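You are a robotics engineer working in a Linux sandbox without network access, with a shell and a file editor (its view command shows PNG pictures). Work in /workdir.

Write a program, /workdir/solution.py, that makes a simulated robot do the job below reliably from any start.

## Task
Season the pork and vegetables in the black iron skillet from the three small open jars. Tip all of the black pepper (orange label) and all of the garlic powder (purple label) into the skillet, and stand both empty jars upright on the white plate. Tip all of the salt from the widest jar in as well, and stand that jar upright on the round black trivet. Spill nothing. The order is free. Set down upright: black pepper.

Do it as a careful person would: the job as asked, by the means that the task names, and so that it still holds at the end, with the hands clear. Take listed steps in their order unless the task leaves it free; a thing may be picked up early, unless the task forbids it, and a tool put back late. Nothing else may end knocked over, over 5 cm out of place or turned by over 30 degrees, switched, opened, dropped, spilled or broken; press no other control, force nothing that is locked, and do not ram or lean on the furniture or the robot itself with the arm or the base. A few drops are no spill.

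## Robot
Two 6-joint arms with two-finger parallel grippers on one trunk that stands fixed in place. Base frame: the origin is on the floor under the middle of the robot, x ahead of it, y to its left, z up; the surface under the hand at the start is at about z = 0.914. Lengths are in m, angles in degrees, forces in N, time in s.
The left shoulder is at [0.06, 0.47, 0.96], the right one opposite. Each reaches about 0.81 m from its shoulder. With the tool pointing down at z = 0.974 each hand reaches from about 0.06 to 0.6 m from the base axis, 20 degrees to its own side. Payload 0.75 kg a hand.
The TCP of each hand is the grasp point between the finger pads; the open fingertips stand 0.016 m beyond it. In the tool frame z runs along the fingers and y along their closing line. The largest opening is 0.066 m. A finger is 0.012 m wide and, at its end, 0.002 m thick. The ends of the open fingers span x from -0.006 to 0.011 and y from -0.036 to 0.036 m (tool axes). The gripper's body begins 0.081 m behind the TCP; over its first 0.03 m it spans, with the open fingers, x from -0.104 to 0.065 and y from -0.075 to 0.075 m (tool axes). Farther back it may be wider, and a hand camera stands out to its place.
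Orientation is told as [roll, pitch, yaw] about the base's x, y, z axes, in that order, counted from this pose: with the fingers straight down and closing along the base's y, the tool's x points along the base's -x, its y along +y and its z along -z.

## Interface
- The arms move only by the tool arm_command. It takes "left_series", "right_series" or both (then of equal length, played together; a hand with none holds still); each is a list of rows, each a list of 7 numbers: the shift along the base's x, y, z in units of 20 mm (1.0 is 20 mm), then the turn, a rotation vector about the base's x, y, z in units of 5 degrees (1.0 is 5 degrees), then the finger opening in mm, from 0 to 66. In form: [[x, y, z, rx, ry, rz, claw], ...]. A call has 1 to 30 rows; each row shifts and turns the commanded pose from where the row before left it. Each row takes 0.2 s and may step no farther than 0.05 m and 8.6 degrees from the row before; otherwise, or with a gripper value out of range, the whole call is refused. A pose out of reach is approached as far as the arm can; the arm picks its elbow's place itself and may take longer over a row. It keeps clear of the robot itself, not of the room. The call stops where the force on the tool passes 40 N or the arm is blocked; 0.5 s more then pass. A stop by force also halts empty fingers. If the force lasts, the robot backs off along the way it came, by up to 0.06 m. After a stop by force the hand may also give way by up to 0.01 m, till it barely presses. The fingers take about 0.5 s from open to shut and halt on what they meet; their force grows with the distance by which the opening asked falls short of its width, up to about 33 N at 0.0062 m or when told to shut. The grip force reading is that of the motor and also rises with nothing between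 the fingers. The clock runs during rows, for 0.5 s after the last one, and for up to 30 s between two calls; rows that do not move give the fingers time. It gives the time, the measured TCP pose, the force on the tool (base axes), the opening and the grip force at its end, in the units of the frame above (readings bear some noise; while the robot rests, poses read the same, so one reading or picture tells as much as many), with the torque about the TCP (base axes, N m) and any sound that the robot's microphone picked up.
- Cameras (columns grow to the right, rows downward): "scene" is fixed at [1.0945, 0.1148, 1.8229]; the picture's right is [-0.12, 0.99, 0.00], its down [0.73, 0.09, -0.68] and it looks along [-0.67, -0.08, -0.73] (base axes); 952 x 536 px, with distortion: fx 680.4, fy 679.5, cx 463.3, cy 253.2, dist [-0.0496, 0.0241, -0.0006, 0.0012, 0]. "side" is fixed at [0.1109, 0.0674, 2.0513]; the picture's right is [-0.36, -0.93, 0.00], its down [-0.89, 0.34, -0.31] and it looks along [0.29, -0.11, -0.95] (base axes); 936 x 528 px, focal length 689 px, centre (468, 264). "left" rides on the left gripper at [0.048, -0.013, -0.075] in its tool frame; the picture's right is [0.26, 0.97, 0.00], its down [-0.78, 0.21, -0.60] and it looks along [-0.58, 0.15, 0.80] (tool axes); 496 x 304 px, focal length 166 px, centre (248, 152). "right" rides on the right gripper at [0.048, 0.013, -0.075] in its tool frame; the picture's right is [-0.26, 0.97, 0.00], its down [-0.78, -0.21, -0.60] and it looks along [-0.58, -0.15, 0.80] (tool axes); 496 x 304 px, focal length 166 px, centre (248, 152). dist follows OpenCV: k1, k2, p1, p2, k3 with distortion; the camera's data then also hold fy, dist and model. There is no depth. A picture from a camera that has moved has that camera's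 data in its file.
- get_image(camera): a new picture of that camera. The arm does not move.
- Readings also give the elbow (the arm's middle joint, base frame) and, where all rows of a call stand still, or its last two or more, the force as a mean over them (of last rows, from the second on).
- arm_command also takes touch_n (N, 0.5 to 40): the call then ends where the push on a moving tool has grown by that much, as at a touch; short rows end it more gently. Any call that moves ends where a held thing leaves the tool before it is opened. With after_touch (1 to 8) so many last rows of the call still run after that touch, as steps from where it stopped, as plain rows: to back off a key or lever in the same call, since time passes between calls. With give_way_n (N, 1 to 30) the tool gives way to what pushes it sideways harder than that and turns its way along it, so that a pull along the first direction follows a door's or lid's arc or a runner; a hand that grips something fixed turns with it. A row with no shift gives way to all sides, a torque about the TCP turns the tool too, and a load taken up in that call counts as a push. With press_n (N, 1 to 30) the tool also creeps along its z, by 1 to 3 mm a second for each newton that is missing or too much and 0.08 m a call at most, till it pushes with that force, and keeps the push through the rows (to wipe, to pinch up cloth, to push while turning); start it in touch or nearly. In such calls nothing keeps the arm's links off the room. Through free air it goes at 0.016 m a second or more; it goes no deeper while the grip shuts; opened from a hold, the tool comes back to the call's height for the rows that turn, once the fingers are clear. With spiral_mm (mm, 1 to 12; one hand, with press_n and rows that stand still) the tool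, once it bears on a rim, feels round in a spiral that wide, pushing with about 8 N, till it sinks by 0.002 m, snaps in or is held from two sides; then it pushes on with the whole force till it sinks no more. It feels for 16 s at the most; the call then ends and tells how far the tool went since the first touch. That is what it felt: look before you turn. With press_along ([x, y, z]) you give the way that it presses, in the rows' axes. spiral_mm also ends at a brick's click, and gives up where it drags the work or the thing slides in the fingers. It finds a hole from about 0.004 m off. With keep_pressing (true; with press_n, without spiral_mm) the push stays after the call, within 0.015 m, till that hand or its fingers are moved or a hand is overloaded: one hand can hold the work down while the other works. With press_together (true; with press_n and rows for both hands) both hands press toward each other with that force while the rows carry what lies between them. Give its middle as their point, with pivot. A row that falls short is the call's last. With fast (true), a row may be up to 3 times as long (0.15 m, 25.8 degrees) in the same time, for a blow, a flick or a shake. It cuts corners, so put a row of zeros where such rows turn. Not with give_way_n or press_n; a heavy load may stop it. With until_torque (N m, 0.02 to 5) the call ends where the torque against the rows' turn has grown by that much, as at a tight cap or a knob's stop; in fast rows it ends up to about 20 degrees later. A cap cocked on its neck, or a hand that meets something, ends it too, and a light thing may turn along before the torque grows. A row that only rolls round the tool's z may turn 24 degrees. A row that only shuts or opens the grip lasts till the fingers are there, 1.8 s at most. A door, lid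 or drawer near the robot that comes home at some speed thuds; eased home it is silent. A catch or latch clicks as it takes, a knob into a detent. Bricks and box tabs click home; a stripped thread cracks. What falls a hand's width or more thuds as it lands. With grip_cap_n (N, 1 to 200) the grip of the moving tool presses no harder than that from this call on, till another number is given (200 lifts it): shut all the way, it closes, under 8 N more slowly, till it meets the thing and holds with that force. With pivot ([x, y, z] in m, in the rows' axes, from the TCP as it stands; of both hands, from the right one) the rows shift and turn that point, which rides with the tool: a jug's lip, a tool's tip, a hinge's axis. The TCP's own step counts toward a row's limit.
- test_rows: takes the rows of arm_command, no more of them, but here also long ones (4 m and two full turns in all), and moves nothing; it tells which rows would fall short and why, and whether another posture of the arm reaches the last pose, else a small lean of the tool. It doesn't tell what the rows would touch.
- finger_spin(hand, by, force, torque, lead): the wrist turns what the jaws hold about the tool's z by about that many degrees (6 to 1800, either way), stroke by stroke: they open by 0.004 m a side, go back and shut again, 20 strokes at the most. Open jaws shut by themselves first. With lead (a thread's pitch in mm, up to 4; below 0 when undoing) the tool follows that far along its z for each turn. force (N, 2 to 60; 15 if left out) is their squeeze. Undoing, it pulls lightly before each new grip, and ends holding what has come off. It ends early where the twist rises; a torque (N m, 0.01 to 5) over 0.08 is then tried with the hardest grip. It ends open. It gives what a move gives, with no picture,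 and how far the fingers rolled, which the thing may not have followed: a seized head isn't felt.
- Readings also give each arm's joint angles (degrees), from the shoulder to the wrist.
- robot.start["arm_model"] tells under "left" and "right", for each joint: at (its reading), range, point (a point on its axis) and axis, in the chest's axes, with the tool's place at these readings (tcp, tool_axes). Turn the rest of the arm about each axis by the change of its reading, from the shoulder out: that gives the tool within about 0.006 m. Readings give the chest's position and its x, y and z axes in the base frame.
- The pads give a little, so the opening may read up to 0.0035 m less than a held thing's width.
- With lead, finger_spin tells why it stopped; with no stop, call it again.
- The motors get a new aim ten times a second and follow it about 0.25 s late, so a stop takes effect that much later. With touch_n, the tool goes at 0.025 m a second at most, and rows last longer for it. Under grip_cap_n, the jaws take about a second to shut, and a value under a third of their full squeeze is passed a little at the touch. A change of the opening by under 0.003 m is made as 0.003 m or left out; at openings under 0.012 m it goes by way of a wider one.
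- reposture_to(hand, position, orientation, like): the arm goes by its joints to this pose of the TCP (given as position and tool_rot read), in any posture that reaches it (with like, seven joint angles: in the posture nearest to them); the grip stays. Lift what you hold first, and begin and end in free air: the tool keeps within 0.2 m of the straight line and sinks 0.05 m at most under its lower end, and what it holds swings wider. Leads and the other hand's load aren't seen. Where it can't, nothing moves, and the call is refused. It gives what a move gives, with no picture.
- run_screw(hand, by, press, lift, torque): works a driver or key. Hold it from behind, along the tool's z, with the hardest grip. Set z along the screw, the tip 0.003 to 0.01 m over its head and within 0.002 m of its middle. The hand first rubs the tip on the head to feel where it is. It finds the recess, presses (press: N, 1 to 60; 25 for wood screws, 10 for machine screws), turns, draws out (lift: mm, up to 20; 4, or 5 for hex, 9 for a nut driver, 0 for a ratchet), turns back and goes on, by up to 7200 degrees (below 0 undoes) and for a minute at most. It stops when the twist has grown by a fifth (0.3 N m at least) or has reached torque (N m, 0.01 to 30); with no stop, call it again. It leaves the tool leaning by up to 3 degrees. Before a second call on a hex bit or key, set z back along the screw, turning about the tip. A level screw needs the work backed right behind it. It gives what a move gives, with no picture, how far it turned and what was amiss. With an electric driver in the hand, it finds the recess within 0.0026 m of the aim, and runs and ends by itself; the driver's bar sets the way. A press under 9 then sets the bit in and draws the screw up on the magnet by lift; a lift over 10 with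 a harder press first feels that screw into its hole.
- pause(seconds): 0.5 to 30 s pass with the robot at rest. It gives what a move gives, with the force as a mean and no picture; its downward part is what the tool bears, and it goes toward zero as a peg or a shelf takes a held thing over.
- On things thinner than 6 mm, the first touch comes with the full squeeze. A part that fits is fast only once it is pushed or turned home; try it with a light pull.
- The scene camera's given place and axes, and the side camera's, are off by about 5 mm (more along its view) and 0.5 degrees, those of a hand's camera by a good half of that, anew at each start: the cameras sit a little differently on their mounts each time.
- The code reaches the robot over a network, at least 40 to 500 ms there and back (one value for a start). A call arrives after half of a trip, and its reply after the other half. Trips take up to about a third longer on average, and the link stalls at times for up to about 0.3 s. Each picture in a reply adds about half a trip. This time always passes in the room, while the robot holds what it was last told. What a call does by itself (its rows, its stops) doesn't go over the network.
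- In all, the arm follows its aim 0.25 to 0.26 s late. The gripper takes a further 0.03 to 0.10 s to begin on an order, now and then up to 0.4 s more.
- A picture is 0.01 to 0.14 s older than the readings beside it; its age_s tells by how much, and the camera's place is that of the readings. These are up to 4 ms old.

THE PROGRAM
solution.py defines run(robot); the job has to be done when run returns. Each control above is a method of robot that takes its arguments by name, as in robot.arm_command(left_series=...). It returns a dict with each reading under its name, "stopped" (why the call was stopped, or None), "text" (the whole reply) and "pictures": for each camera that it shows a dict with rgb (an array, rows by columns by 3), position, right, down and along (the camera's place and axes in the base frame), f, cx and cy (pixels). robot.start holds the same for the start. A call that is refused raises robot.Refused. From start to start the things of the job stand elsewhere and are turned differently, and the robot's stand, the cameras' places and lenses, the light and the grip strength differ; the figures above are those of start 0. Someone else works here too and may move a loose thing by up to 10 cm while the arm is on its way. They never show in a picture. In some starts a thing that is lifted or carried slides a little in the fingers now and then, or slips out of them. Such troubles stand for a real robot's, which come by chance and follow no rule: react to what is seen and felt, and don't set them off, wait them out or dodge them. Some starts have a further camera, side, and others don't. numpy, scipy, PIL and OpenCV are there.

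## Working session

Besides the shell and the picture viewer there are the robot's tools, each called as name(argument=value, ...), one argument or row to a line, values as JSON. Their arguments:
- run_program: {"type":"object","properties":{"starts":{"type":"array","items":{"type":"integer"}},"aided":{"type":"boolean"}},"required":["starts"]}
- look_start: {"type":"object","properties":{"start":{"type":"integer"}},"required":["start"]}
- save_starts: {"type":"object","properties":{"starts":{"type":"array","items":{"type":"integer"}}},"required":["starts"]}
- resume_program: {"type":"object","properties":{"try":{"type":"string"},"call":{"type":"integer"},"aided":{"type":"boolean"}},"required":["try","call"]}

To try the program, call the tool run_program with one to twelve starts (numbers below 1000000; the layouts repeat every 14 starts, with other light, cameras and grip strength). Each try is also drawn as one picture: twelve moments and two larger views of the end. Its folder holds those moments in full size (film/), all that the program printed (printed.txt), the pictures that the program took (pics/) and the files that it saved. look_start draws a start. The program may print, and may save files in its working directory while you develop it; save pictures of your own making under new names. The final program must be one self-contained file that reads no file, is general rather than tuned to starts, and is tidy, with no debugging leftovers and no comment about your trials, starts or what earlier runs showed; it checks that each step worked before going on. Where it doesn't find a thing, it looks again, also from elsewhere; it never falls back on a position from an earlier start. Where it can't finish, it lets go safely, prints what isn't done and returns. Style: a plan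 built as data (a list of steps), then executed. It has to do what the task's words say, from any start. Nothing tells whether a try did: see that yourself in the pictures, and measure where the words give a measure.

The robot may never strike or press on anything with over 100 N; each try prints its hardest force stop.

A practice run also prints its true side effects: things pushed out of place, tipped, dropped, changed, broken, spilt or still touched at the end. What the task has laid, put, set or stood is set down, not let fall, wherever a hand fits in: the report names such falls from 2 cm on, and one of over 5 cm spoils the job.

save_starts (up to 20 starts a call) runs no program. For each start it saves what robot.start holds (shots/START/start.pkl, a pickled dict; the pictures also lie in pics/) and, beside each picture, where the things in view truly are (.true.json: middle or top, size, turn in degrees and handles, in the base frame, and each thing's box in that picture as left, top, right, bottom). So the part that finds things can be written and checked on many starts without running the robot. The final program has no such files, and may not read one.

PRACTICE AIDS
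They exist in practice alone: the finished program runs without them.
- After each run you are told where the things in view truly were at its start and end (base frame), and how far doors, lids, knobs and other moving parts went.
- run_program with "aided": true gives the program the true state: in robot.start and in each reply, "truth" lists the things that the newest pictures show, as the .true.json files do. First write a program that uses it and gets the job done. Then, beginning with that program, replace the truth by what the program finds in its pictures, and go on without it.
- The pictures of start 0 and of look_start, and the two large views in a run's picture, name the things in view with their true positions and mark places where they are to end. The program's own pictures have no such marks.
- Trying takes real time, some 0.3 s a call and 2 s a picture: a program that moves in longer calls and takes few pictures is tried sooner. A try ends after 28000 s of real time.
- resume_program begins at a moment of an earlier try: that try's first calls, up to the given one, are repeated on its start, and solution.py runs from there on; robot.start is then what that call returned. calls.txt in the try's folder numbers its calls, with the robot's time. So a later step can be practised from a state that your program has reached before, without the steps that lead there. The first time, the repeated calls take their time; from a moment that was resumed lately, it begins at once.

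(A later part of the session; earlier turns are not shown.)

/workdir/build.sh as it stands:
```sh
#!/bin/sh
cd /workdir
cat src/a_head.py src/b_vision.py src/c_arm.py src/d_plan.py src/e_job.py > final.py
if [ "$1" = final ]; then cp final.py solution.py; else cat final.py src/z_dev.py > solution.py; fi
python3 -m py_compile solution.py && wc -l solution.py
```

View /workdir/runs/038_start309/film.png

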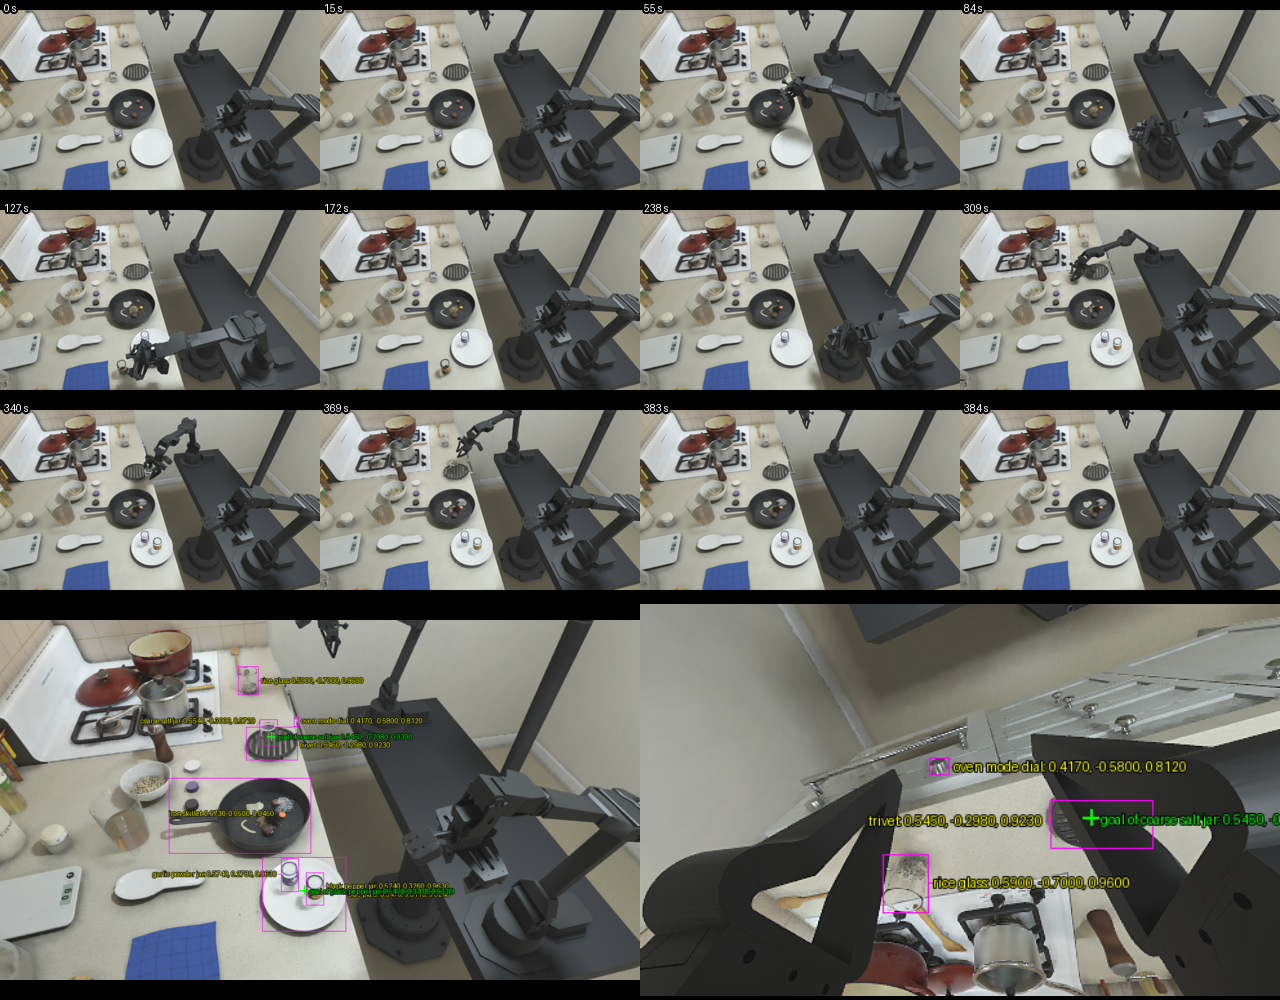

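```bash
cd /workdir; for s in 309 301 401 404; do echo == $s; tail -1 runs/038_start$s/out.txt; grep -A1 -E "stand/(survey/hover|sight)/look" runs/038_start$s/out.txt | grep -E "fit|locate" | cut -c1-110; grep -E "tip/survey/hover/swing" runs/038_start$s/out.txt | cut -c1-130; grep -A2 "tip/survey/hover/look" runs/038_start$s/out.txt | grep -E "fit|locate"; done
```

```text
== 309
cpu 86.502975384
      locate plate [0.568  0.3079 0.914 ] err [21. -3.  0.]
      fit plate s0.57 shift [1.6 0.2 3. ] err [6.5 3.4 3. ]
      fit garlic powder jar s0.74 shift [0.7 1.2 4. ] err [-0.4  5.3  6.6]
      locate plate [0.56   0.3079 0.914 ] err [13. -3.  0.]
      fit plate s0.74 shift [3.1 0.6 7.2] err [5.1 3.4 7.2]
      fit black pepper jar s0.80 shift [-1.  -1.7  3. ] err [-1.9  4.1  5.9]
      locate trivet [ 0.5542 -0.2933  0.914 ] err [9. 5. 0.]
      fit trivet s0.56 shift [-0.3 -8.2  3.2] err [ 2.7 -0.3  3.2]
      fit salt jar s0.96 shift [ 3.5  2.5 -1.5] err [-0.8  4.6  1.4]
33 tip/survey/hover/swing/follow t55.0 l 10 d [-128.2 -136.7   18.6] at [0.5434 0.0981 1.0926] F [21.0, -13.1, 5.4] w 0.0375 
92 tip/survey/hover/swing/follow t141.2 l 18 d [-155.5 -298.4    3.6] at [0.6881 0.402  1.069 ] F [-16.5, -0.3, -7.2] w 0.0 stoppe
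121 tip/survey/hover/swing/follow t210.6 l 18 d [-153.1 -290.4   15. ] at [0.5361 0.1081 1.064 ] F [21.0, -13.8, 4.3] w 0.0365 
185 tip/survey/hover/swing/follow t318.0 r 14 d [-168.4  199.8   -4.6] at [ 0.4897 -0.0607  1.0696] F [18.9, 20.7, 6.0] w 0.0497 
      locate skillet [0.628  0.0377 0.914 ] err [ 18. -12.   0.]
      fit skillet s0.73 shift [-12.1  11.   13. ] err [ 5.4 -1.2 13. ]
      locate skillet [0.608  0.0377 0.914 ] err [ -2. -12.   0.]
      fit skillet s0.73 shift [ 7.   9.  12.8] err [ 4.5 -3.3 12.8]
      locate skillet [0.612  0.0617 0.914 ] err [ 2. 12.  0.]
      fit skillet s0.52 shift [-3.5 -3.   4. ] err [-2.   8.7  4. ]
== 301
cpu 65.42229411400001
      locate plate [0.4977 0.298  0.914 ] err [-2.  8.  0.]
      fit plate s0.49 shift [-2.3 -4.3  0. ] err [-3.6 -4.6  0. ]
      fit garlic powder jar s0.77 shift [1.2 4.8 1. ] err [-0.6 -0.4 -2.6]
      locate plate [0.4977 0.302  0.914 ] err [-2. 12.  0.]
      fit plate s0.59 shift [-3.  -2.7  0. ] err [-3.3 -0.1  0. ]
      fit black pepper jar s0.83 shift [0.3 4.1 3. ] err [-1.   0.1 -0.7]
      locate trivet [ 0.4977 -0.376   0.914 ] err [-15.   1.   0.]
      fit trivet s0.72 shift [ 1.9 -3.4 -5.7] err [ 0.6 -5.3 -5.7]
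      fit salt jar s0.97 shift [-0.9  1.4 -4.8] err [  5.1  -6.6 -12.6]
32 tip/survey/hover/swing/follow t59.3 l 10 d [-138.  -139.5   -4.5] at [0.4906 0.0585 1.0709] F [19.1, -15.8, 5.5] w 0.0365 
95 tip/survey/hover/swing/follow t158.8 l 22 d [-172.5 -357.7    6. ] at [0.4916 0.0595 1.0688] F [21.1, -15.5, 6.1] w 0.0359 
163 tip/survey/hover/swing/follow t271.9 r 12 d [-133.5  164.8   11.4] at [ 0.5005 -0.0624  1.0665] F [18.6, 21.2, 6.3] w 0.0505 
      locate skillet [ 0.56   -0.0013  0.914 ] err [-0. -1.  0.]
      fit skillet s0.85 shift [ 2.3  0.7 -0.8] err [ 1.8 -0.6 -0.8]
      locate skillet [0.56   0.0027 0.914 ] err [-0.  3.  0.]
      fit skillet s0.89 shift [ 2.6 -3.2 -0.8] err [ 2.1 -0.5 -0.8]
      locate skillet [ 0.552  -0.0093  0.914 ] err [-8. -9.  0.]
      fit skillet s0.82 shift [ 5.1  5.2 -6.3] err [-3.4 -4.1 -6.3]
== 401
cpu 53.203349357
      locate plate [0.4918 0.2778 0.914 ] err [-0.  8.  0.]
      fit plate s0.58 shift [-0.8  4.2 -0.8] err [ 7.2  8.2 -0.8]
      fit garlic powder jar s0.70 shift [-2.9 -1.6 -3. ] err [-0.9 -0.7 -3. ]
      locate plate [0.4918 0.2698 0.914 ] err [-0. -0.  0.]
      fit plate s0.83 shift [-4.4  0.7  0. ] err [2.3 2.7 0. ]
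      fit black pepper jar s0.77 shift [-1.4 -2.   1.7] err [ 0.4 -2.2 -1. ]
      locate trivet [ 0.4962 -0.2906  0.914 ] err [8. 0. 0.]
      fit trivet s0.69 shift [-4.6 -1.1  3.2] err [ 2.2 -0.3  3.2]
      fit salt jar s0.97 shift [-0.2  0.7  0.8] err [ 0.5 -0.5 -1.3]
32 tip/survey/hover/swing/follow t47.5 l 10 d [-133.7 -138.    -3.7] at [0.4979 0.0602 1.0718] F [20.0, -15.2, 4.7] w 0.0369 
94 tip/survey/hover/swing/follow t155.4 l 22 d [-173.8 -364.8    9. ] at [0.4987 0.0659 1.0668] F [11.6, -13.7, 1.9] w 0.0357 
157 tip/survey/hover/swing/follow t256.1 r 13 d [-128.   207.3    0.1] at [ 0.4923 -0.0593  1.0704] F [17.9, 13.5, 2.7] w 0.0509 
      locate skillet [0.5641 0.0014 0.914 ] err [4. 1. 0.]
      fit skillet s0.81 shift [ 3.1 -0.4  0.8] err [6.7 0.9 0.8]
      locate skillet [0.5601 0.0054 0.914 ] err [-0.  5.  0.]
      fit skillet s0.76 shift [ 4.8 -3.7 -3. ] err [ 4.4  1.7 -3. ]
      locate skillet [ 0.5601 -0.0026  0.914 ] err [-0. -3.  0.]
      fit skillet s0.70 shift [4.1 2.7 3.2] err [3.7 0.1 3.2]
== 404
cpu 59.69483665
      locate plate [0.428  0.3285 0.914 ] err [ 0. -4.  0.]
      fit plate s0.82 shift [1.3 2.5 1. ] err [ 0.1 -2.3  1. ]
      fit garlic powder jar s0.74 shift [-0.7  0.6  3. ] err [-0.3  0.   0.1]
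      locate plate [0.436  0.3285 0.914 ] err [ 8. -4.  0.]
      fit plate s0.79 shift [2.3 1.6 2.3] err [ 3.1 -1.1  2.3]
      fit black pepper jar s0.74 shift [0.5 0.6 3. ] err [1.1 1.  2. ]
      locate trivet [ 0.42  -0.198  0.914] err [-9.  0.  0.]
      fit trivet s0.74 shift [ 2.5 -0.6 -1. ] err [-0.5 -0.4 -1. ]
      fit salt jar s0.98 shift [-2.   0.1 -1.7] err [ 1.5  2.4 -6.1]
34 tip/survey/hover/swing/follow t75.3 l 14 d [-103.9 -211.2  -14.8] at [0.4953 0.0589 1.0738] F [-14.8, 16.1, -8.3] w 0.0365 
99 tip/survey/hover/swing/follow t211.1 l 20 d [-103.2 -341.8  -14.3] at [0.4944 0.0569 1.0711] F [-14.6, 13.1, -6.1] w 0.037 
162 tip/survey/hover/swing/follow t338.6 r 12 d [-150.   135.8   -2.1] at [ 0.4496 -0.0202  1.0696] F [19.1, 17.4, 5.0] w 0.0501 
      locate skillet [0.512 0.044 0.914] err [ 2. -6.  0.]
      fit skillet s0.72 shift [-2.8  1.1  0.8] err [-1.3 -4.9  0.8]
      locate skillet [0.512 0.044 0.914] err [ 2. -6.  0.]
      fit skillet s0.74 shift [-4.3  1.2  2.3] err [-2.8 -4.8  2.3]
      locate skillet [0.504 0.04  0.914] err [ -6. -10.   0.]
      fit skillet s0.75 shift [ 6.6  5.9 -5.7] err [ 0.1 -4.1 -5.7]
```

```bash
cd /workdir; ./build.sh final; cp solution.py sol_v3.py; awk 'length>105' solution.py | wc -l; python3 -m pyflakes solution.py 2>/dev/null
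```

```text
1303 solution.py
0
```

run_program(
  starts=[410,411,412,413,414,415,416,417,418,419,420,421],
)

```text
start 410: the program ran to its end; ended at 1490 s after 418 calls; force stops 0; side effects: pepper jar tipped; garlic jar tipped; pepper jar was dropped, not set down; picture: runs/039_start410/film.png
truly, at the start (base frame, m): coarse salt jar middle [0.608, -0.2, 0.954], turned 32.0 degrees; iron skillet middle [0.623, 0.0, 0.945], turned 0.0 degrees; trivet middle [0.546, -0.358, 0.923], turned -171.0 degrees; garlic powder jar middle [0.653, 0.185, 0.957], turned 59.0 degrees; side plate middle [0.505, 0.26, 0.924], turned -90.0 degrees; black pepper jar middle [0.661, 0.302, 0.957], turned -105.0 degrees; oven mode dial middle [0.367, -0.63, 0.812], turned to 0.0 degrees (shut 0.0, open 270.0); rice glass middle [0.54, -0.75, 0.96], turned -90.0 degrees
truly, at the end (base frame, m): coarse salt jar middle [0.547, -0.353, 0.972], turned 20.0 degrees; iron skillet middle [0.623, 0.0, 0.945], turned 0.0 degrees; trivet middle [0.546, -0.358, 0.923], turned -171.0 degrees; garlic powder jar middle [0.524, 0.286, 0.94], turned 41.0 degrees; side plate middle [0.519, 0.254, 0.924], turned -94.0 degrees; black pepper jar middle [0.605, 0.183, 0.95], turned -137.0 degrees; oven mode dial middle [0.367, -0.63, 0.812], turned to 0.0 degrees (shut 0.0, open 270.0); rice glass middle [0.54, -0.75, 0.96], turned -90.0 degrees
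truly, parts that move: oven mode dial turns from 0 (shut) to 270 (open) degrees: 0 at the start, 0 to 0 on the way, 0 at the end; rear left burner knob turns from 0 (shut) to 150 (open) degrees: 0 at the start, 0 to 0 on the way, 0 at the end; front left burner knob turns from 0 (shut) to 150 (open) degrees: 0 at the start, 0 to 0 on the way, 0 at the end; pepper mill crank turns from 0 (shut) to 360 (open) degrees: 0 at the start, 0 to 0 on the way, 0 at the end
tip, black pepper jar: the black pepper jar slipped out of the fingers
retrieve, black pepper jar: the hand camera does not see the black pepper jar in its place
take, black pepper jar: not found: black pepper jar
retrieve, black pepper jar: the hand camera does not see the black pepper jar in its place
take, black pepper jar: not found: black pepper jar
retrieve, black pepper jar: the hand camera does not see the black pepper jar in its place
take, black pepper jar: not found: black pepper jar
retrieve, black pepper jar: the hand camera does not see the black pepper jar in its place
take, black pepper jar: not found: black pepper jar
stand, garlic powder jar: the hand camera does not see the garlic powder jar in its place
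retrieve, garlic powder jar: the garlic powder jar lies where the hand cannot get at it
take, garlic powder jar: not found: garlic powder jar
retrieve, garlic powder jar: the garlic powder jar lies where the hand cannot get at it
take, garlic powder jar: not found: garlic powder jar
retrieve, garlic powder jar: the garlic powder jar lies where the hand cannot get at it
take, garlic powder jar: not found: garlic powder jar
retrieve, garlic powder jar: the garlic powder jar lies where the hand cannot get at it
take, garlic powder jar: not found: garlic powder jar
Not done: the black pepper jar is not emptied; the black pepper jar does not stand on the plate; the garlic powder jar does not stand on the plate

start 411: the program ran to its end; ended at 311 s after 209 calls; force stops 0; side effects: none; picture: runs/039_start411/film.png
truly, at the start (base frame, m): coarse salt jar middle [0.612, -0.306, 0.954], turned -109.0 degrees; iron skillet middle [0.573, -0.05, 0.945], turned 0.0 degrees; trivet middle [0.47, -0.33, 0.923], turned -91.0 degrees; garlic powder jar middle [0.612, 0.12, 0.957], turned 27.0 degrees; side plate middle [0.442, 0.233, 0.924], turned 78.0 degrees; black pepper jar middle [0.608, 0.351, 0.957], turned -29.0 degrees; oven mode dial middle [0.317, -0.68, 0.812], turned to 0.0 degrees (shut 0.0, open 270.0); rice glass middle [0.49, -0.8, 0.96], turned -90.0 degrees; rear left burner knob middle [0.669, -0.543, 0.925], turned to 0.0 degrees (shut 0.0, open 150.0)
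truly, at the end (base frame, m): coarse salt jar middle [0.474, -0.323, 0.972], turned -105.0 degrees; iron skillet middle [0.573, -0.05, 0.945], turned 0.0 degrees; trivet middle [0.47, -0.33, 0.923], turned -91.0 degrees; garlic powder jar middle [0.476, 0.21, 0.963], turned 29.0 degrees; side plate middle [0.442, 0.233, 0.924], turned 78.0 degrees; black pepper jar middle [0.414, 0.252, 0.963], turned -44.0 degrees; oven mode dial middle [0.317, -0.68, 0.812], turned to 0.0 degrees (shut 0.0, open 270.0); rice glass middle [0.49, -0.8, 0.96], turned -90.0 degrees; rear left burner knob middle [0.669, -0.543, 0.925], turned to 0.0 degrees (shut 0.0, open 150.0)
truly, parts that move: oven mode dial turns from 0 (shut) to 270 (open) degrees: 0 at the start, 0 to 0 on the way, 0 at the end; rear left burner knob turns from 0 (shut) to 150 (open) degrees: 0 at the start, 0 to 0 on the way, 0 at the end; pepper mill crank turns from 0 (shut) to 360 (open) degrees: 0 at the start, 0 to 0 on the way, 0 at the end; top drawer slides from 0 (shut) to 475 (open) mm: 0 at the start, 0 to 0 on the way, 0 at the end; front left burner knob turns from 0 (shut) to 150 (open) degrees: 0 at the start, 0 to 0 on the way, 0 at the end
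All three jars are emptied and stand in place.

start 412: the program ran to its end; ended at 335 s after 213 calls; force stops 0; side effects: none; picture: runs/039_start412/film.png
truly, at the start (base frame, m): coarse salt jar middle [0.536, -0.202, 0.954], turned 53.0 degrees; iron skillet middle [0.623, 0.0, 0.945], turned 0.0 degrees; trivet middle [0.528, -0.363, 0.923], turned 102.0 degrees; garlic powder jar middle [0.643, 0.247, 0.957], turned -13.0 degrees; side plate middle [0.487, 0.318, 0.924], turned 76.0 degrees; black pepper jar middle [0.647, 0.357, 0.957], turned -105.0 degrees; oven mode dial middle [0.367, -0.63, 0.812], turned to 0.0 degrees (shut 0.0, open 270.0); carrot slice middle [0.51, 0.0, 0.925], turned -90.0 degrees; smoked pork chunk middle [0.559, 0.047, 0.928], turned -90.0 degrees; rice glass middle [0.54, -0.75, 0.96], turned -90.0 degrees; smoked pork chunk middle [0.521, -0.051, 0.928], turned -90.0 degrees
truly, at the end (base frame, m): coarse salt jar middle [0.527, -0.366, 0.972], turned 43.0 degrees; iron skillet middle [0.623, 0.0, 0.945], turned 0.0 degrees; trivet middle [0.528, -0.363, 0.923], turned 102.0 degrees; garlic powder jar middle [0.508, 0.285, 0.963], turned -39.0 degrees; side plate middle [0.487, 0.318, 0.924], turned 76.0 degrees; black pepper jar middle [0.459, 0.336, 0.963], turned -108.0 degrees; oven mode dial middle [0.367, -0.63, 0.812], turned to 0.0 degrees (shut 0.0, open 270.0); rice glass middle [0.54, -0.75, 0.96], turned -90.0 degrees
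truly, parts that move: oven mode dial turns from 0 (shut) to 270 (open) degrees: 0 at the start, 0 to 0 on the way, 0 at the end; top drawer slides from 0 (shut) to 475 (open) mm: 0 at the start, 0 to 0 on the way, 0 at the end; rear left burner knob turns from 0 (shut) to 150 (open) degrees: 0 at the start, 0 to 0 on the way, 0 at the end; front left burner knob turns from 0 (shut) to 150 (open) degrees: 0 at the start, 0 to 0 on the way, 0 at the end; pepper mill crank turns from 0 (shut) to 360 (open) degrees: 0 at the start, 0 to 0 on the way, 0 at the end
All three jars are emptied and stand in place.

start 413: the program ran to its end; ended at 404 s after 246 calls; force stops 0; side effects: none; picture: runs/039_start413/film.png
truly, at the start (base frame, m): coarse salt jar middle [0.618, -0.225, 0.954], turned 152.0 degrees; iron skillet middle [0.623, 0.0, 0.945], turned 0.0 degrees; trivet middle [0.513, -0.377, 0.923], turned 176.0 degrees; garlic powder jar middle [0.662, 0.185, 0.957], turned 161.0 degrees; side plate middle [0.5, 0.29, 0.924], turned -82.0 degrees; black pepper jar middle [0.655, 0.422, 0.957], turned -147.0 degrees; oven mode dial middle [0.367, -0.63, 0.812], turned to 0.0 degrees (shut 0.0, open 270.0); rice glass middle [0.54, -0.75, 0.96], turned -90.0 degrees
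truly, at the end (base frame, m): coarse salt jar middle [0.513, -0.374, 0.972], turned 141.0 degrees; iron skillet middle [0.623, 0.0, 0.945], turned 0.0 degrees; trivet middle [0.513, -0.377, 0.923], turned 176.0 degrees; garlic powder jar middle [0.515, 0.256, 0.963], turned 162.0 degrees; side plate middle [0.5, 0.29, 0.924], turned -82.0 degrees; black pepper jar middle [0.48, 0.325, 0.963], turned -162.0 degrees; oven mode dial middle [0.367, -0.63, 0.812], turned to 0.0 degrees (shut 0.0, open 270.0); rice glass middle [0.54, -0.75, 0.96], turned -90.0 degrees
truly, parts that move: oven mode dial turns from 0 (shut) to 270 (open) degrees: 0 at the start, 0 to 0 on the way, 0 at the end; rear left burner knob turns from 0 (shut) to 150 (open) degrees: 0 at the start, 0 to 0 on the way, 0 at the end; top drawer slides from 0 (shut) to 475 (open) mm: 0 at the start, 0 to 0 on the way, 0 at the end; front left burner knob turns from 0 (shut) to 150 (open) degrees: 0 at the start, 0 to 0 on the way, 0 at the end; pepper mill crank turns from 0 (shut) to 360 (open) degrees: 0 at the start, 0 to 0 on the way, 0 at the end
take, black pepper jar: the black pepper jar has slid in the fingers
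All three jars are emptied and stand in place.

start 414: the program ran to its end; ended at 330 s after 219 calls; force stops 0; side effects: none; picture: runs/039_start414/film.png
truly, at the start (base frame, m): coarse salt jar middle [0.537, -0.173, 0.954], turned 85.0 degrees; iron skillet middle [0.573, 0.0, 0.945], turned 0.0 degrees; trivet middle [0.464, -0.366, 0.923], turned 89.0 degrees; garlic powder jar middle [0.611, 0.202, 0.957], turned -140.0 degrees; side plate middle [0.444, 0.307, 0.924], turned -78.0 degrees; black pepper jar middle [0.6, 0.289, 0.957], turned -165.0 degrees; smoked pork chunk middle [0.509, 0.047, 0.928], turned -90.0 degrees; carrot slice middle [0.46, 0.0, 0.925], turned -90.0 degrees; oven mode dial middle [0.317, -0.63, 0.812], turned to 0.0 degrees (shut 0.0, open 270.0); rice glass middle [0.49, -0.75, 0.96], turned -90.0 degrees; smoked pork chunk middle [0.471, -0.051, 0.928], turned -90.0 degrees; onion sliver middle [0.561, 0.019, 0.923], turned -90.0 degrees; onion piece middle [0.521, -0.054, 0.925], turned -83.0 degrees; rear left burner knob middle [0.669, -0.493, 0.925], turned to 0.0 degrees (shut 0.0, open 150.0); onion piece middle [0.539, -0.046, 0.922], turned -90.0 degrees
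truly, at the end (base frame, m): coarse salt jar middle [0.466, -0.372, 0.972], turned 42.0 degrees; iron skillet middle [0.573, 0.0, 0.945], turned 0.0 degrees; trivet middle [0.464, -0.366, 0.923], turned 89.0 degrees; garlic powder jar middle [0.421, 0.329, 0.963], turned -108.0 degrees; side plate middle [0.444, 0.307, 0.924], turned -78.0 degrees; black pepper jar middle [0.485, 0.311, 0.963], turned -170.0 degrees; oven mode dial middle [0.317, -0.63, 0.812], turned to 0.0 degrees (shut 0.0, open 270.0); rice glass middle [0.49, -0.75, 0.96], turned -90.0 degrees; rear left burner knob middle [0.669, -0.493, 0.925], turned to 0.0 degrees (shut 0.0, open 150.0); smoked pork chunk middle [0.509, 0.047, 0.928], turned -90.0 degrees; carrot slice middle [0.46, 0.0, 0.925], turned -90.0 degrees; front left burner knob middle [0.669, -0.593, 0.925], turned to 0.0 degrees (shut 0.0, open 150.0)
truly, parts that move: oven mode dial turns from 0 (shut) to 270 (open) degrees: 0 at the start, 0 to 0 on the way, 0 at the end; rear left burner knob turns from 0 (shut) to 150 (open) degrees: 0 at the start, 0 to 0 on the way, 0 at the end; top drawer slides from 0 (shut) to 475 (open) mm: 0 at the start, 0 to 0 on the way, 0 at the end; pepper mill crank turns from 0 (shut) to 360 (open) degrees: 0 at the start, 0 to 0 on the way, 0 at the end; front left burner knob turns from 0 (shut) to 150 (open) degrees: 0 at the start, 0 to 0 on the way, 0 at the end
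All three jars are emptied and stand in place.

start 415: the program ran to its end; ended at 400 s after 212 calls; force stops 0; side effects: none; picture: runs/039_start415/film.png
truly, at the start (base frame, m): coarse salt jar middle [0.651, -0.256, 0.954], turned -2.0 degrees; iron skillet middle [0.623, 0.0, 0.945], turned 0.0 degrees; trivet middle [0.488, -0.291, 0.923], turned 81.0 degrees; garlic powder jar middle [0.657, 0.188, 0.957], turned 132.0 degrees; side plate middle [0.492, 0.27, 0.924], turned 4.0 degrees; black pepper jar middle [0.658, 0.434, 0.957], turned 23.0 degrees; oven mode dial middle [0.367, -0.63, 0.812], turned to 0.0 degrees (shut 0.0, open 270.0); rice glass middle [0.54, -0.75, 0.96], turned -90.0 degrees
truly, at the end (base frame, m): coarse salt jar middle [0.49, -0.288, 0.972], turned -23.0 degrees; iron skillet middle [0.623, 0.0, 0.945], turned 0.0 degrees; trivet middle [0.488, -0.291, 0.923], turned 81.0 degrees; garlic powder jar middle [0.534, 0.273, 0.963], turned 135.0 degrees; side plate middle [0.492, 0.27, 0.924], turned 4.0 degrees; black pepper jar middle [0.46, 0.274, 0.963], turned -2.0 degrees; oven mode dial middle [0.367, -0.63, 0.812], turned to 0.0 degrees (shut 0.0, open 270.0); rice glass middle [0.54, -0.75, 0.96], turned -90.0 degrees
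truly, parts that move: oven mode dial turns from 0 (shut) to 270 (open) degrees: 0 at the start, 0 to 0 on the way, 0 at the end; top drawer slides from 0 (shut) to 475 (open) mm: 0 at the start, 0 to 0 on the way, 0 at the end; rear left burner knob turns from 0 (shut) to 150 (open) degrees: 0 at the start, 0 to 0 on the way, 0 at the end; pepper mill crank turns from 0 (shut) to 360 (open) degrees: 0 at the start, 0 to 0 on the way, 0 at the end; front left burner knob turns from 0 (shut) to 150 (open) degrees: 0 at the start, 0 to 0 on the way, 0 at the end
All three jars are emptied and stand in place.

start 416: the program ran to its end; ended at 351 s after 210 calls; force stops 0; side effects: none; picture: runs/039_start416/film.png
truly, at the start (base frame, m): coarse salt jar middle [0.606, -0.249, 0.954], turned -20.0 degrees; iron skillet middle [0.573, 0.05, 0.945], turned 0.0 degrees; trivet middle [0.447, -0.254, 0.923], turned -178.0 degrees; garlic powder jar middle [0.608, 0.293, 0.957], turned 133.0 degrees; side plate middle [0.45, 0.368, 0.924], turned 101.0 degrees; black pepper jar middle [0.613, 0.404, 0.957], turned -18.0 degrees; oven mode dial middle [0.317, -0.58, 0.812], turned to 0.0 degrees (shut 0.0, open 270.0); rice glass middle [0.49, -0.7, 0.96], turned -90.0 degrees; carrot slice middle [0.46, 0.05, 0.925], turned -90.0 degrees; smoked pork chunk middle [0.509, 0.097, 0.928], turned -90.0 degrees; smoked pork chunk middle [0.471, -0.001, 0.928], turned -90.0 degrees; onion sliver middle [0.561, 0.069, 0.923], turned -90.0 degrees; rear left burner knob middle [0.669, -0.443, 0.925], turned to 0.0 degrees (shut 0.0, open 150.0); onion piece middle [0.521, -0.004, 0.925], turned -83.0 degrees; front left burner knob middle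 [0.669, -0.543, 0.925], turned to 0.0 degrees (shut 0.0, open 150.0); onion piece middle [0.539, 0.004, 0.922], turned -90.0 degrees
truly, at the end (base frame, m): coarse salt jar middle [0.448, -0.255, 0.972], turned -20.0 degrees; iron skillet middle [0.573, 0.05, 0.945], turned 0.0 degrees; trivet middle [0.447, -0.254, 0.923], turned -178.0 degrees; garlic powder jar middle [0.418, 0.372, 0.963], turned 136.0 degrees; side plate middle [0.45, 0.368, 0.924], turned 101.0 degrees; black pepper jar middle [0.479, 0.391, 0.963], turned -15.0 degrees; oven mode dial middle [0.317, -0.58, 0.812], turned to 0.0 degrees (shut 0.0, open 270.0); rice glass middle [0.49, -0.7, 0.96], turned -90.0 degrees; carrot slice middle [0.46, 0.05, 0.925], turned -90.0 degrees; smoked pork chunk middle [0.509, 0.097, 0.928], turned -90.0 degrees; rear left burner knob middle [0.669, -0.443, 0.925], turned to 0.0 degrees (shut 0.0, open 150.0); front left burner knob middle [0.669, -0.543, 0.925], turned to 0.0 degrees (shut 0.0, open 150.0); smoked pork chunk middle [0.471, -0.001, 0.928], turned -90.0 degrees
truly, parts that move: oven mode dial turns from 0 (shut) to 270 (open) degrees: 0 at the start, 0 to 0 on the way, 0 at the end; rear left burner knob turns from 0 (shut) to 150 (open) degrees: 0 at the start, 0 to 0 on the way, 0 at the end; front left burner knob turns from 0 (shut) to 150 (open) degrees: 0 at the start, 0 to 0 on the way, 0 at the end; top drawer slides from 0 (shut) to 475 (open) mm: 0 at the start, 0 to 0 on the way, 0 at the end; pepper mill crank turns from 0 (shut) to 360 (open) degrees: 0 at the start, 0 to 0 on the way, 0 at the end
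All three jars are emptied and stand in place.

start 417: the program ran to its end; ended at 389 s after 260 calls; force stops 0; side effects: none; picture: runs/039_start417/film.png
truly, at the start (base frame, m): coarse salt jar middle [0.61, -0.337, 0.954], turned 168.0 degrees; iron skillet middle [0.573, -0.05, 0.945], turned 0.0 degrees; trivet middle [0.419, -0.326, 0.923], turned -1.0 degrees; garlic powder jar middle [0.599, 0.145, 0.957], turned -132.0 degrees; side plate middle [0.427, 0.237, 0.924], turned 90.0 degrees; black pepper jar middle [0.592, 0.291, 0.957], turned 3.0 degrees; oven mode dial middle [0.317, -0.68, 0.812], turned to 0.0 degrees (shut 0.0, open 270.0); rice glass middle [0.49, -0.8, 0.96], turned -90.0 degrees; rear left burner knob middle [0.669, -0.543, 0.925], turned to 0.0 degrees (shut 0.0, open 150.0)
truly, at the end (base frame, m): coarse salt jar middle [0.42, -0.32, 0.972], turned 160.0 degrees; iron skillet middle [0.573, -0.05, 0.945], turned 0.0 degrees; trivet middle [0.419, -0.326, 0.923], turned -1.0 degrees; garlic powder jar middle [0.413, 0.261, 0.963], turned -134.0 degrees; side plate middle [0.427, 0.237, 0.924], turned 90.0 degrees; black pepper jar middle [0.448, 0.201, 0.963], turned -13.0 degrees; oven mode dial middle [0.317, -0.68, 0.812], turned to 0.0 degrees (shut 0.0, open 270.0); rice glass middle [0.49, -0.8, 0.96], turned -90.0 degrees; rear left burner knob middle [0.669, -0.543, 0.925], turned to 0.0 degrees (shut 0.0, open 150.0)
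truly, parts that move: oven mode dial turns from 0 (shut) to 270 (open) degrees: 0 at the start, 0 to 0 on the way, 0 at the end; rear left burner knob turns from 0 (shut) to 150 (open) degrees: 0 at the start, 0 to 0 on the way, 0 at the end; top drawer slides from 0 (shut) to 475 (open) mm: 0 at the start, 0 to 0 on the way, 0 at the end; pepper mill crank turns from 0 (shut) to 360 (open) degrees: 0 at the start, 0 to 0 on the way, 0 at the end; front left burner knob turns from 0 (shut) to 150 (open) degrees: 0 at the start, 0 to 0 on the way, 0 at the end
take, salt jar: the salt jar has slid in the fingers
All three jars are emptied and stand in place.

start 418: the program ran to its end; ended at 376 s after 214 calls; force stops 0; side effects: none; picture: runs/039_start418/film.png
truly, at the start (base frame, m): coarse salt jar middle [0.613, -0.148, 0.954], turned 81.0 degrees; iron skillet middle [0.573, 0.05, 0.945], turned 0.0 degrees; trivet middle [0.429, -0.198, 0.923], turned 86.0 degrees; garlic powder jar middle [0.595, 0.268, 0.957], turned -108.0 degrees; side plate middle [0.428, 0.333, 0.924], turned -93.0 degrees; black pepper jar middle [0.594, 0.393, 0.957], turned -19.0 degrees; oven mode dial middle [0.317, -0.58, 0.812], turned to 0.0 degrees (shut 0.0, open 270.0); rice glass middle [0.49, -0.7, 0.96], turned -90.0 degrees; carrot slice middle [0.46, 0.05, 0.925], turned -90.0 degrees; smoked pork chunk middle [0.509, 0.097, 0.928], turned -90.0 degrees; smoked pork chunk middle [0.471, -0.001, 0.928], turned -90.0 degrees; onion sliver middle [0.561, 0.069, 0.923], turned -90.0 degrees; onion piece middle [0.521, -0.004, 0.925], turned -83.0 degrees; rear left burner knob middle [0.669, -0.443, 0.925], turned to 0.0 degrees (shut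 0.0, open 150.0); front left burner knob middle [0.669, -0.543, 0.925], turned to 0.0 degrees (shut 0.0, open 150.0); onion piece middle [0.539, 0.004, 0.922], turned -90.0 degrees
truly, at the end (base frame, m): coarse salt jar middle [0.428, -0.199, 0.972], turned 80.0 degrees; iron skillet middle [0.573, 0.05, 0.945], turned 0.0 degrees; trivet middle [0.429, -0.198, 0.923], turned 86.0 degrees; garlic powder jar middle [0.464, 0.312, 0.963], turned -109.0 degrees; side plate middle [0.428, 0.333, 0.924], turned -93.0 degrees; black pepper jar middle [0.399, 0.35, 0.963], turned -28.0 degrees; rice glass middle [0.49, -0.7, 0.96], turned -90.0 degrees; oven mode dial middle [0.317, -0.58, 0.812], turned to 0.0 degrees (shut 0.0, open 270.0); carrot slice middle [0.459, 0.051, 0.925], turned -90.0 degrees; smoked pork chunk middle [0.509, 0.097, 0.928], turned -90.0 degrees; rear left burner knob middle [0.669, -0.443, 0.925], turned to 0.0 degrees (shut 0.0, open 150.0); smoked pork chunk middle [0.471, -0.001, 0.928], turned -90.0 degrees; front left burner knob middle [0.669, -0.543, 0.925], turned to 0.0 degrees (shut 0.0, open 150.0)
truly, parts that move: oven mode dial turns from 0 (shut) to 270 (open) degrees: 0 at the start, 0 to 0 on the way, 0 at the end; rear left burner knob turns from 0 (shut) to 150 (open) degrees: 0 at the start, 0 to 0 on the way, 0 at the end; front left burner knob turns from 0 (shut) to 150 (open) degrees: 0 at the start, 0 to 0 on the way, 0 at the end; top drawer slides from 0 (shut) to 475 (open) mm: 0 at the start, 0 to 0 on the way, 0 at the end; pepper mill crank turns from 0 (shut) to 360 (open) degrees: 0 at the start, 0 to 0 on the way, 0 at the end
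All three jars are emptied and stand in place.

start 419: the program ran to its end; ended at 397 s after 203 calls; force stops 0; side effects: none; picture: runs/039_start419/film.png
truly, at the start (base frame, m): coarse salt jar middle [0.513, -0.271, 0.954], turned 162.0 degrees; iron skillet middle [0.473, -0.05, 0.945], turned 0.0 degrees; trivet middle [0.335, -0.312, 0.923], turned 71.0 degrees; garlic powder jar middle [0.511, 0.224, 0.957], turned 148.0 degrees; side plate middle [0.351, 0.266, 0.924], turned 96.0 degrees; black pepper jar middle [0.512, 0.391, 0.957], turned 93.0 degrees; rear left burner knob middle [0.569, -0.543, 0.925], turned to 0.0 degrees (shut 0.0, open 150.0); front left burner knob middle [0.569, -0.643, 0.925], turned to 0.0 degrees (shut 0.0, open 150.0); rice glass middle [0.39, -0.8, 0.96], turned -90.0 degrees; oven mode dial middle [0.217, -0.68, 0.812], turned to 0.0 degrees (shut 0.0, open 270.0); coarse salt cap middle [0.62, -0.33, 0.922], turned -90.0 degrees; pepper mill crank middle [0.715, -0.394, 1.047], turned to 0.0 degrees (shut 0.0, open 360.0); smoked pork chunk middle [0.371, -0.101, 0.928], turned -90.0 degrees; top drawer middle [0.478, -0.299, 0.784], slid to 0.0 (shut 0.0, open 0.475); pot holder middle [0.653, 0.333, 0.917], its own corners [[0.552, 0.425, 0.917], [0.56, 0.238, 0.917], [0.747, 0.244, 0.917], [0.74, 0.431, 0.917]], 100% lying open
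truly, at the end (base frame, m): coarse salt jar middle [0.344, -0.313, 0.972], turned 151.0 degrees; iron skillet middle [0.473, -0.05, 0.945], turned 0.0 degrees; trivet middle [0.335, -0.312, 0.923], turned 71.0 degrees; garlic powder jar middle [0.39, 0.258, 0.963], turned 165.0 degrees; side plate middle [0.351, 0.266, 0.924], turned 96.0 degrees; black pepper jar middle [0.322, 0.277, 0.963], turned 72.0 degrees; rear left burner knob middle [0.569, -0.543, 0.925], turned to 0.0 degrees (shut 0.0, open 150.0); front left burner knob middle [0.569, -0.643, 0.925], turned to 0.0 degrees (shut 0.0, open 150.0); rice glass middle [0.39, -0.8, 0.96], turned -90.0 degrees; oven mode dial middle [0.217, -0.68, 0.812], turned to 0.0 degrees (shut 0.0, open 270.0); coarse salt cap middle [0.62, -0.33, 0.922], turned -90.0 degrees; pepper mill crank middle [0.715, -0.394, 1.047], turned to 0.0 degrees (shut 0.0, open 360.0); smoked pork chunk middle [0.371, -0.101, 0.928], turned -90.0 degrees; pot holder middle [0.653, 0.333, 0.917], its own corners [[0.552, 0.425, 0.917], [0.56, 0.238, 0.917], [0.747, 0.244, 0.917], [0.74, 0.431, 0.917]], 100% lying open; top drawer middle [0.478, -0.299, 0.784], slid to 0.0 (shut 0.0, open 0.475); onion piece middle [0.419, -0.104, 0.924], turned -84.0 degrees
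truly, parts that move: rear left burner knob turns from 0 (shut) to 150 (open) degrees: 0 at the start, 0 to 0 on the way, 0 at the end; front left burner knob turns from 0 (shut) to 150 (open) degrees: 0 at the start, 0 to 0 on the way, 0 at the end; oven mode dial turns from 0 (shut) to 270 (open) degrees: 0 at the start, 0 to 0 on the way, 0 at the end; pepper mill crank turns from 0 (shut) to 360 (open) degrees: 0 at the start, 0 to 0 on the way, 0 at the end; top drawer slides from 0 (shut) to 475 (open) mm: 0 at the start, 0 to 0 on the way, 0 at the end
All three jars are emptied and stand in place.

start 420: the program ran to its end; ended at 301 s after 207 calls; force stops 0; side effects: none; picture: runs/039_start420/film.png
truly, at the start (base frame, m): coarse salt jar middle [0.543, -0.256, 0.954], turned -42.0 degrees; iron skillet middle [0.523, 0.0, 0.945], turned 0.0 degrees; trivet middle [0.377, -0.278, 0.923], turned 102.0 degrees; garlic powder jar middle [0.481, 0.166, 0.957], turned -177.0 degrees; side plate middle [0.389, 0.339, 0.924], turned -99.0 degrees; black pepper jar middle [0.557, 0.309, 0.957], turned -144.0 degrees; smoked pork chunk middle [0.459, 0.047, 0.928], turned -90.0 degrees; carrot slice middle [0.41, 0.0, 0.925], turned -90.0 degrees; rice glass middle [0.44, -0.75, 0.96], turned -90.0 degrees; oven mode dial middle [0.267, -0.63, 0.812], turned to 0.0 degrees (shut 0.0, open 270.0); smoked pork chunk middle [0.421, -0.051, 0.928], turned -90.0 degrees; rear left burner knob middle [0.619, -0.493, 0.925], turned to 0.0 degrees (shut 0.0, open 150.0); onion sliver middle [0.511, 0.019, 0.923], turned -90.0 degrees; front left burner knob middle [0.619, -0.593, 0.925], turned to 0.0 degrees (shut 0.0, open 150.0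); onion piece middle [0.471, -0.054, 0.925], turned -83.0 degrees; onion piece middle [0.489, -0.046, 0.922], turned -90.0 degrees
truly, at the end (base frame, m): coarse salt jar middle [0.38, -0.268, 0.972], turned -50.0 degrees; iron skillet middle [0.523, 0.0, 0.945], turned 0.0 degrees; trivet middle [0.377, -0.278, 0.923], turned 102.0 degrees; garlic powder jar middle [0.411, 0.308, 0.963], turned -141.0 degrees; side plate middle [0.389, 0.339, 0.924], turned -99.0 degrees; black pepper jar middle [0.364, 0.355, 0.963], turned -149.0 degrees; rice glass middle [0.44, -0.75, 0.96], turned -90.0 degrees; oven mode dial middle [0.267, -0.63, 0.812], turned to 0.0 degrees (shut 0.0, open 270.0); rear left burner knob middle [0.619, -0.493, 0.925], turned to 0.0 degrees (shut 0.0, open 150.0); smoked pork chunk middle [0.459, 0.047, 0.928], turned -90.0 degrees; front left burner knob middle [0.619, -0.593, 0.925], turned to 0.0 degrees (shut 0.0, open 150.0); carrot slice middle [0.406, 0.0, 0.925], turned -90.0 degrees
truly, parts that move: oven mode dial turns from 0 (shut) to 270 (open) degrees: 0 at the start, 0 to 0 on the way, 0 at the end; rear left burner knob turns from 0 (shut) to 150 (open) degrees: 0 at the start, 0 to 0 on the way, 0 at the end; front left burner knob turns from 0 (shut) to 150 (open) degrees: 0 at the start, 0 to 0 on the way, 0 at the end; top drawer slides from 0 (shut) to 475 (open) mm: 0 at the start, 0 to 0 on the way, 0 at the end; pepper mill crank turns from 0 (shut) to 360 (open) degrees: 0 at the start, 0 to 0 on the way, 0 at the end
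All three jars are emptied and stand in place.

start 421: the program ran to its end; ended at 352 s after 208 calls; force stops 0; side effects: none; picture: runs/039_start421/film.png
truly, at the start (base frame, m): coarse salt jar middle [0.706, -0.247, 0.954], turned 25.0 degrees; iron skillet middle [0.673, 0.05, 0.945], turned 0.0 degrees; trivet middle [0.545, -0.298, 0.923], turned -97.0 degrees; garlic powder jar middle [0.698, 0.223, 0.957], turned -155.0 degrees; side plate middle [0.547, 0.311, 0.924], turned -4.0 degrees; black pepper jar middle [0.694, 0.401, 0.957], turned 158.0 degrees; oven mode dial middle [0.417, -0.58, 0.812], turned to 0.0 degrees (shut 0.0, open 270.0); rice glass middle [0.59, -0.7, 0.96], turned -90.0 degrees
truly, at the end (base frame, m): coarse salt jar middle [0.552, -0.297, 0.972], turned 32.0 degrees; iron skillet middle [0.673, 0.05, 0.945], turned 0.0 degrees; trivet middle [0.545, -0.298, 0.923], turned -97.0 degrees; garlic powder jar middle [0.59, 0.308, 0.963], turned -151.0 degrees; side plate middle [0.547, 0.311, 0.924], turned -4.0 degrees; black pepper jar middle [0.523, 0.328, 0.963], turned 147.0 degrees; oven mode dial middle [0.417, -0.58, 0.812], turned to 0.0 degrees (shut 0.0, open 270.0); rice glass middle [0.59, -0.7, 0.96], turned -90.0 degrees
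truly, parts that move: oven mode dial turns from 0 (shut) to 270 (open) degrees: 0 at the start, 0 to 0 on the way, 0 at the end; rear left burner knob turns from 0 (shut) to 150 (open) degrees: 0 at the start, 0 to 0 on the way, 0 at the end; front left burner knob turns from 0 (shut) to 150 (open) degrees: 0 at the start, 0 to 0 on the way, 0 at the end; pepper mill crank turns from 0 (shut) to 360 (open) degrees: 0 at the start, 0 to 0 on the way, 0 at the end; top drawer slides from 0 (shut) to 475 (open) mm: 0 at the start, 0 to 0 on the way, 0 at the end
All three jars are emptied and stand in place.
```

View /workdir/runs/039_start410/film.png

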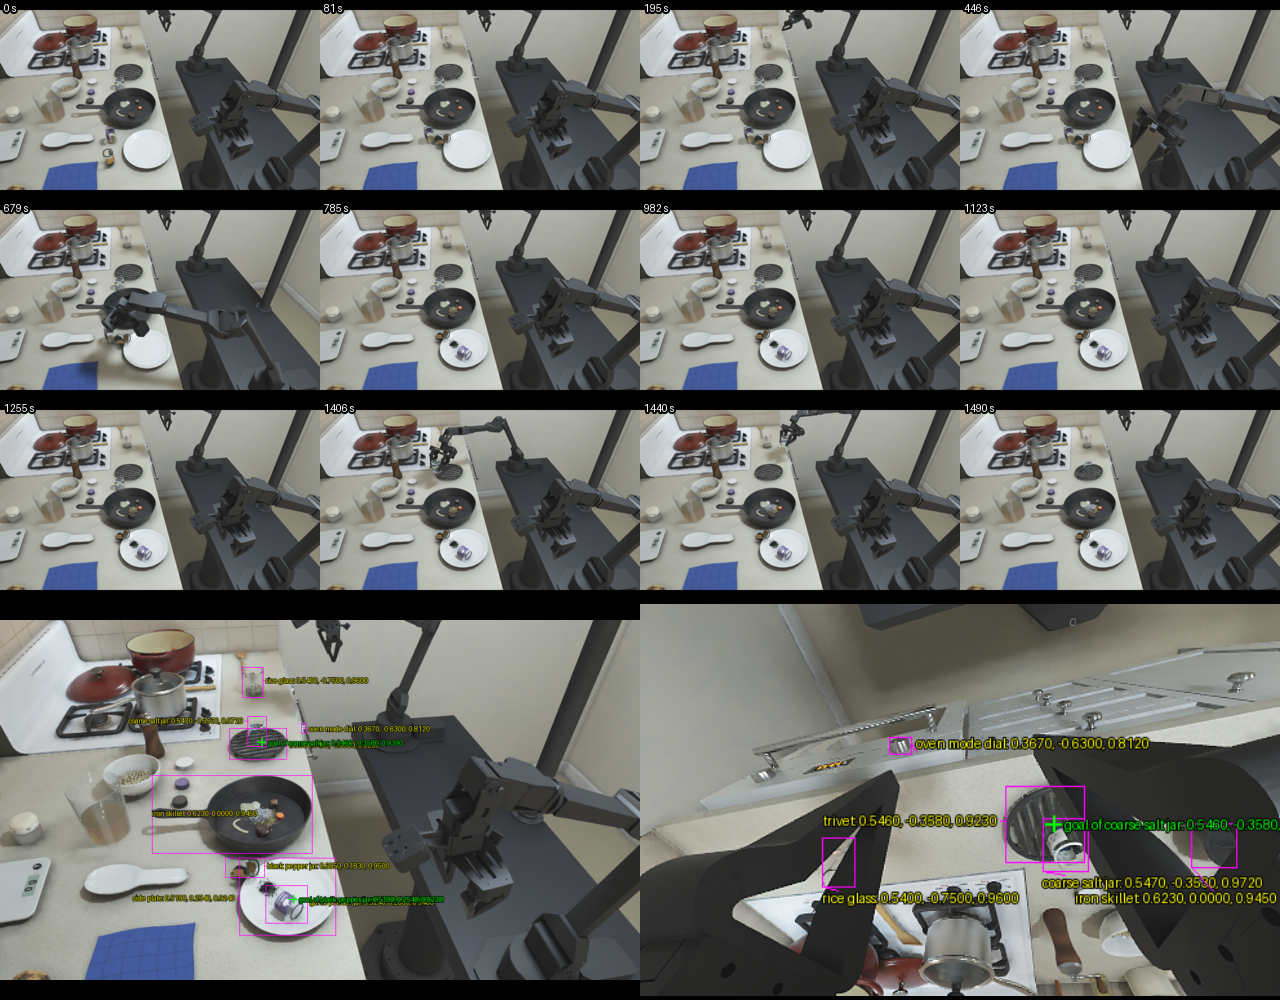

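```bash
cd /workdir; sed -n 1,75p runs/039_start410/calls.txt | awk '{printf "%s %s %s | ", $1,$2,$4}'; echo; ls runs/039_start410/pics | grep png | head -70 | tr '\n' ' '
```

```text
1 0.3 get_image | 2 0.8 get_image | 3 1.4 get_image | 4 2.0 get_image | 5 3.3 get_image | 6 3.9 get_image | 7 4.7 get_image | 8 5.3 get_image | 9 14.4 get_image | 10 15.0 get_image | 11 18.5 get_image | 12 19.1 get_image | 13 28.1 arm_command | 14 33.4 arm_command | 15 33.8 get_image | 16 34.4 get_image | 17 37.3 get_image | 18 43.8 arm_command | 19 44.2 get_image | 20 46.3 arm_command | 21 46.6 get_image | 22 49.6 arm_command | 23 49.9 get_image | 24 51.6 arm_command | 25 52.6 arm_command | 26 53.0 get_image | 27 54.4 arm_command | 28 55.5 arm_command | 29 57.1 arm_command | 30 60.0 arm_command | 31 60.4 get_image | 32 61.0 get_image | 33 61.6 get_image | 34 66.4 arm_command | 35 68.3 arm_command | 36 75.2 arm_command | 37 80.9 arm_command | 38 81.2 get_image | 39 81.8 get_image | 40 106.3 arm_command | 41 108.8 arm_command | 42 109.1 get_image | 43 112.9 arm_command | 44 113.2 get_image | 45 113.8 get_image | 46 122.0 arm_command | 47 122.4 get_image | 48 123.0 get_image | 49 133.0 arm_command | 50 137.7 arm_command | 51 138.0 get_image | 52 145.3 arm_command | 53 145.6 get_image | 54 152.7 arm_command | 55 153.1 get_image | 56 160.3 arm_command | 57 160.6 get_image | 58 171.4 arm_command | 59 176.6 arm_command | 60 183.5 arm_command | 61 188.2 arm_command | 62 188.5 get_image | 63 195.3 arm_command | 64 195.6 get_image | 65 200.8 arm_command | 66 201.2 get_image | 67 206.2 arm_command | 68 206.6 get_image | 69 217.7 arm_command | 70 222.9 arm_command | 71 223.3 get_image | 72 223.9 get_image | 73 253.1 arm_command | 74 255.5 arm_command | 75 255.9 get_image | 
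000_left.png 000_right.png 000_scene.png 000_side.png 001_scene.png 002_side.png 003_scene.png 004_side.png 005_scene.png 006_side.png 007_scene.png 008_side.png 009_scene.png 010_side.png 011_scene.png 012_side.png 017_scene.png 018_side.png 019_left.png 022_left.png 024_left.png 027_left.png 030_left.png 036_left.png 037_scene.png 038_side.png 046_scene.png 047_side.png 051_left.png 054_scene.png 055_side.png 058_scene.png 059_side.png 063_left.png 066_left.png 068_left.png 071_left.png 078_right.png 081_right.png 083_right.png 086_right.png 090_scene.png 091_side.png 095_left.png 097_scene.png 098_side.png 100_scene.png 101_side.png 105_left.png 107_left.png 110_left.png 112_left.png 118_right.png 121_right.png 123_right.png 126_right.png 129_scene.png 130_side.png 134_left.png 136_scene.png 137_side.png 139_scene.png 140_side.png 143_left.png 146_left.png 148_left.png 150_left.png 156_right.png 158_right.png 161_right.png 
```

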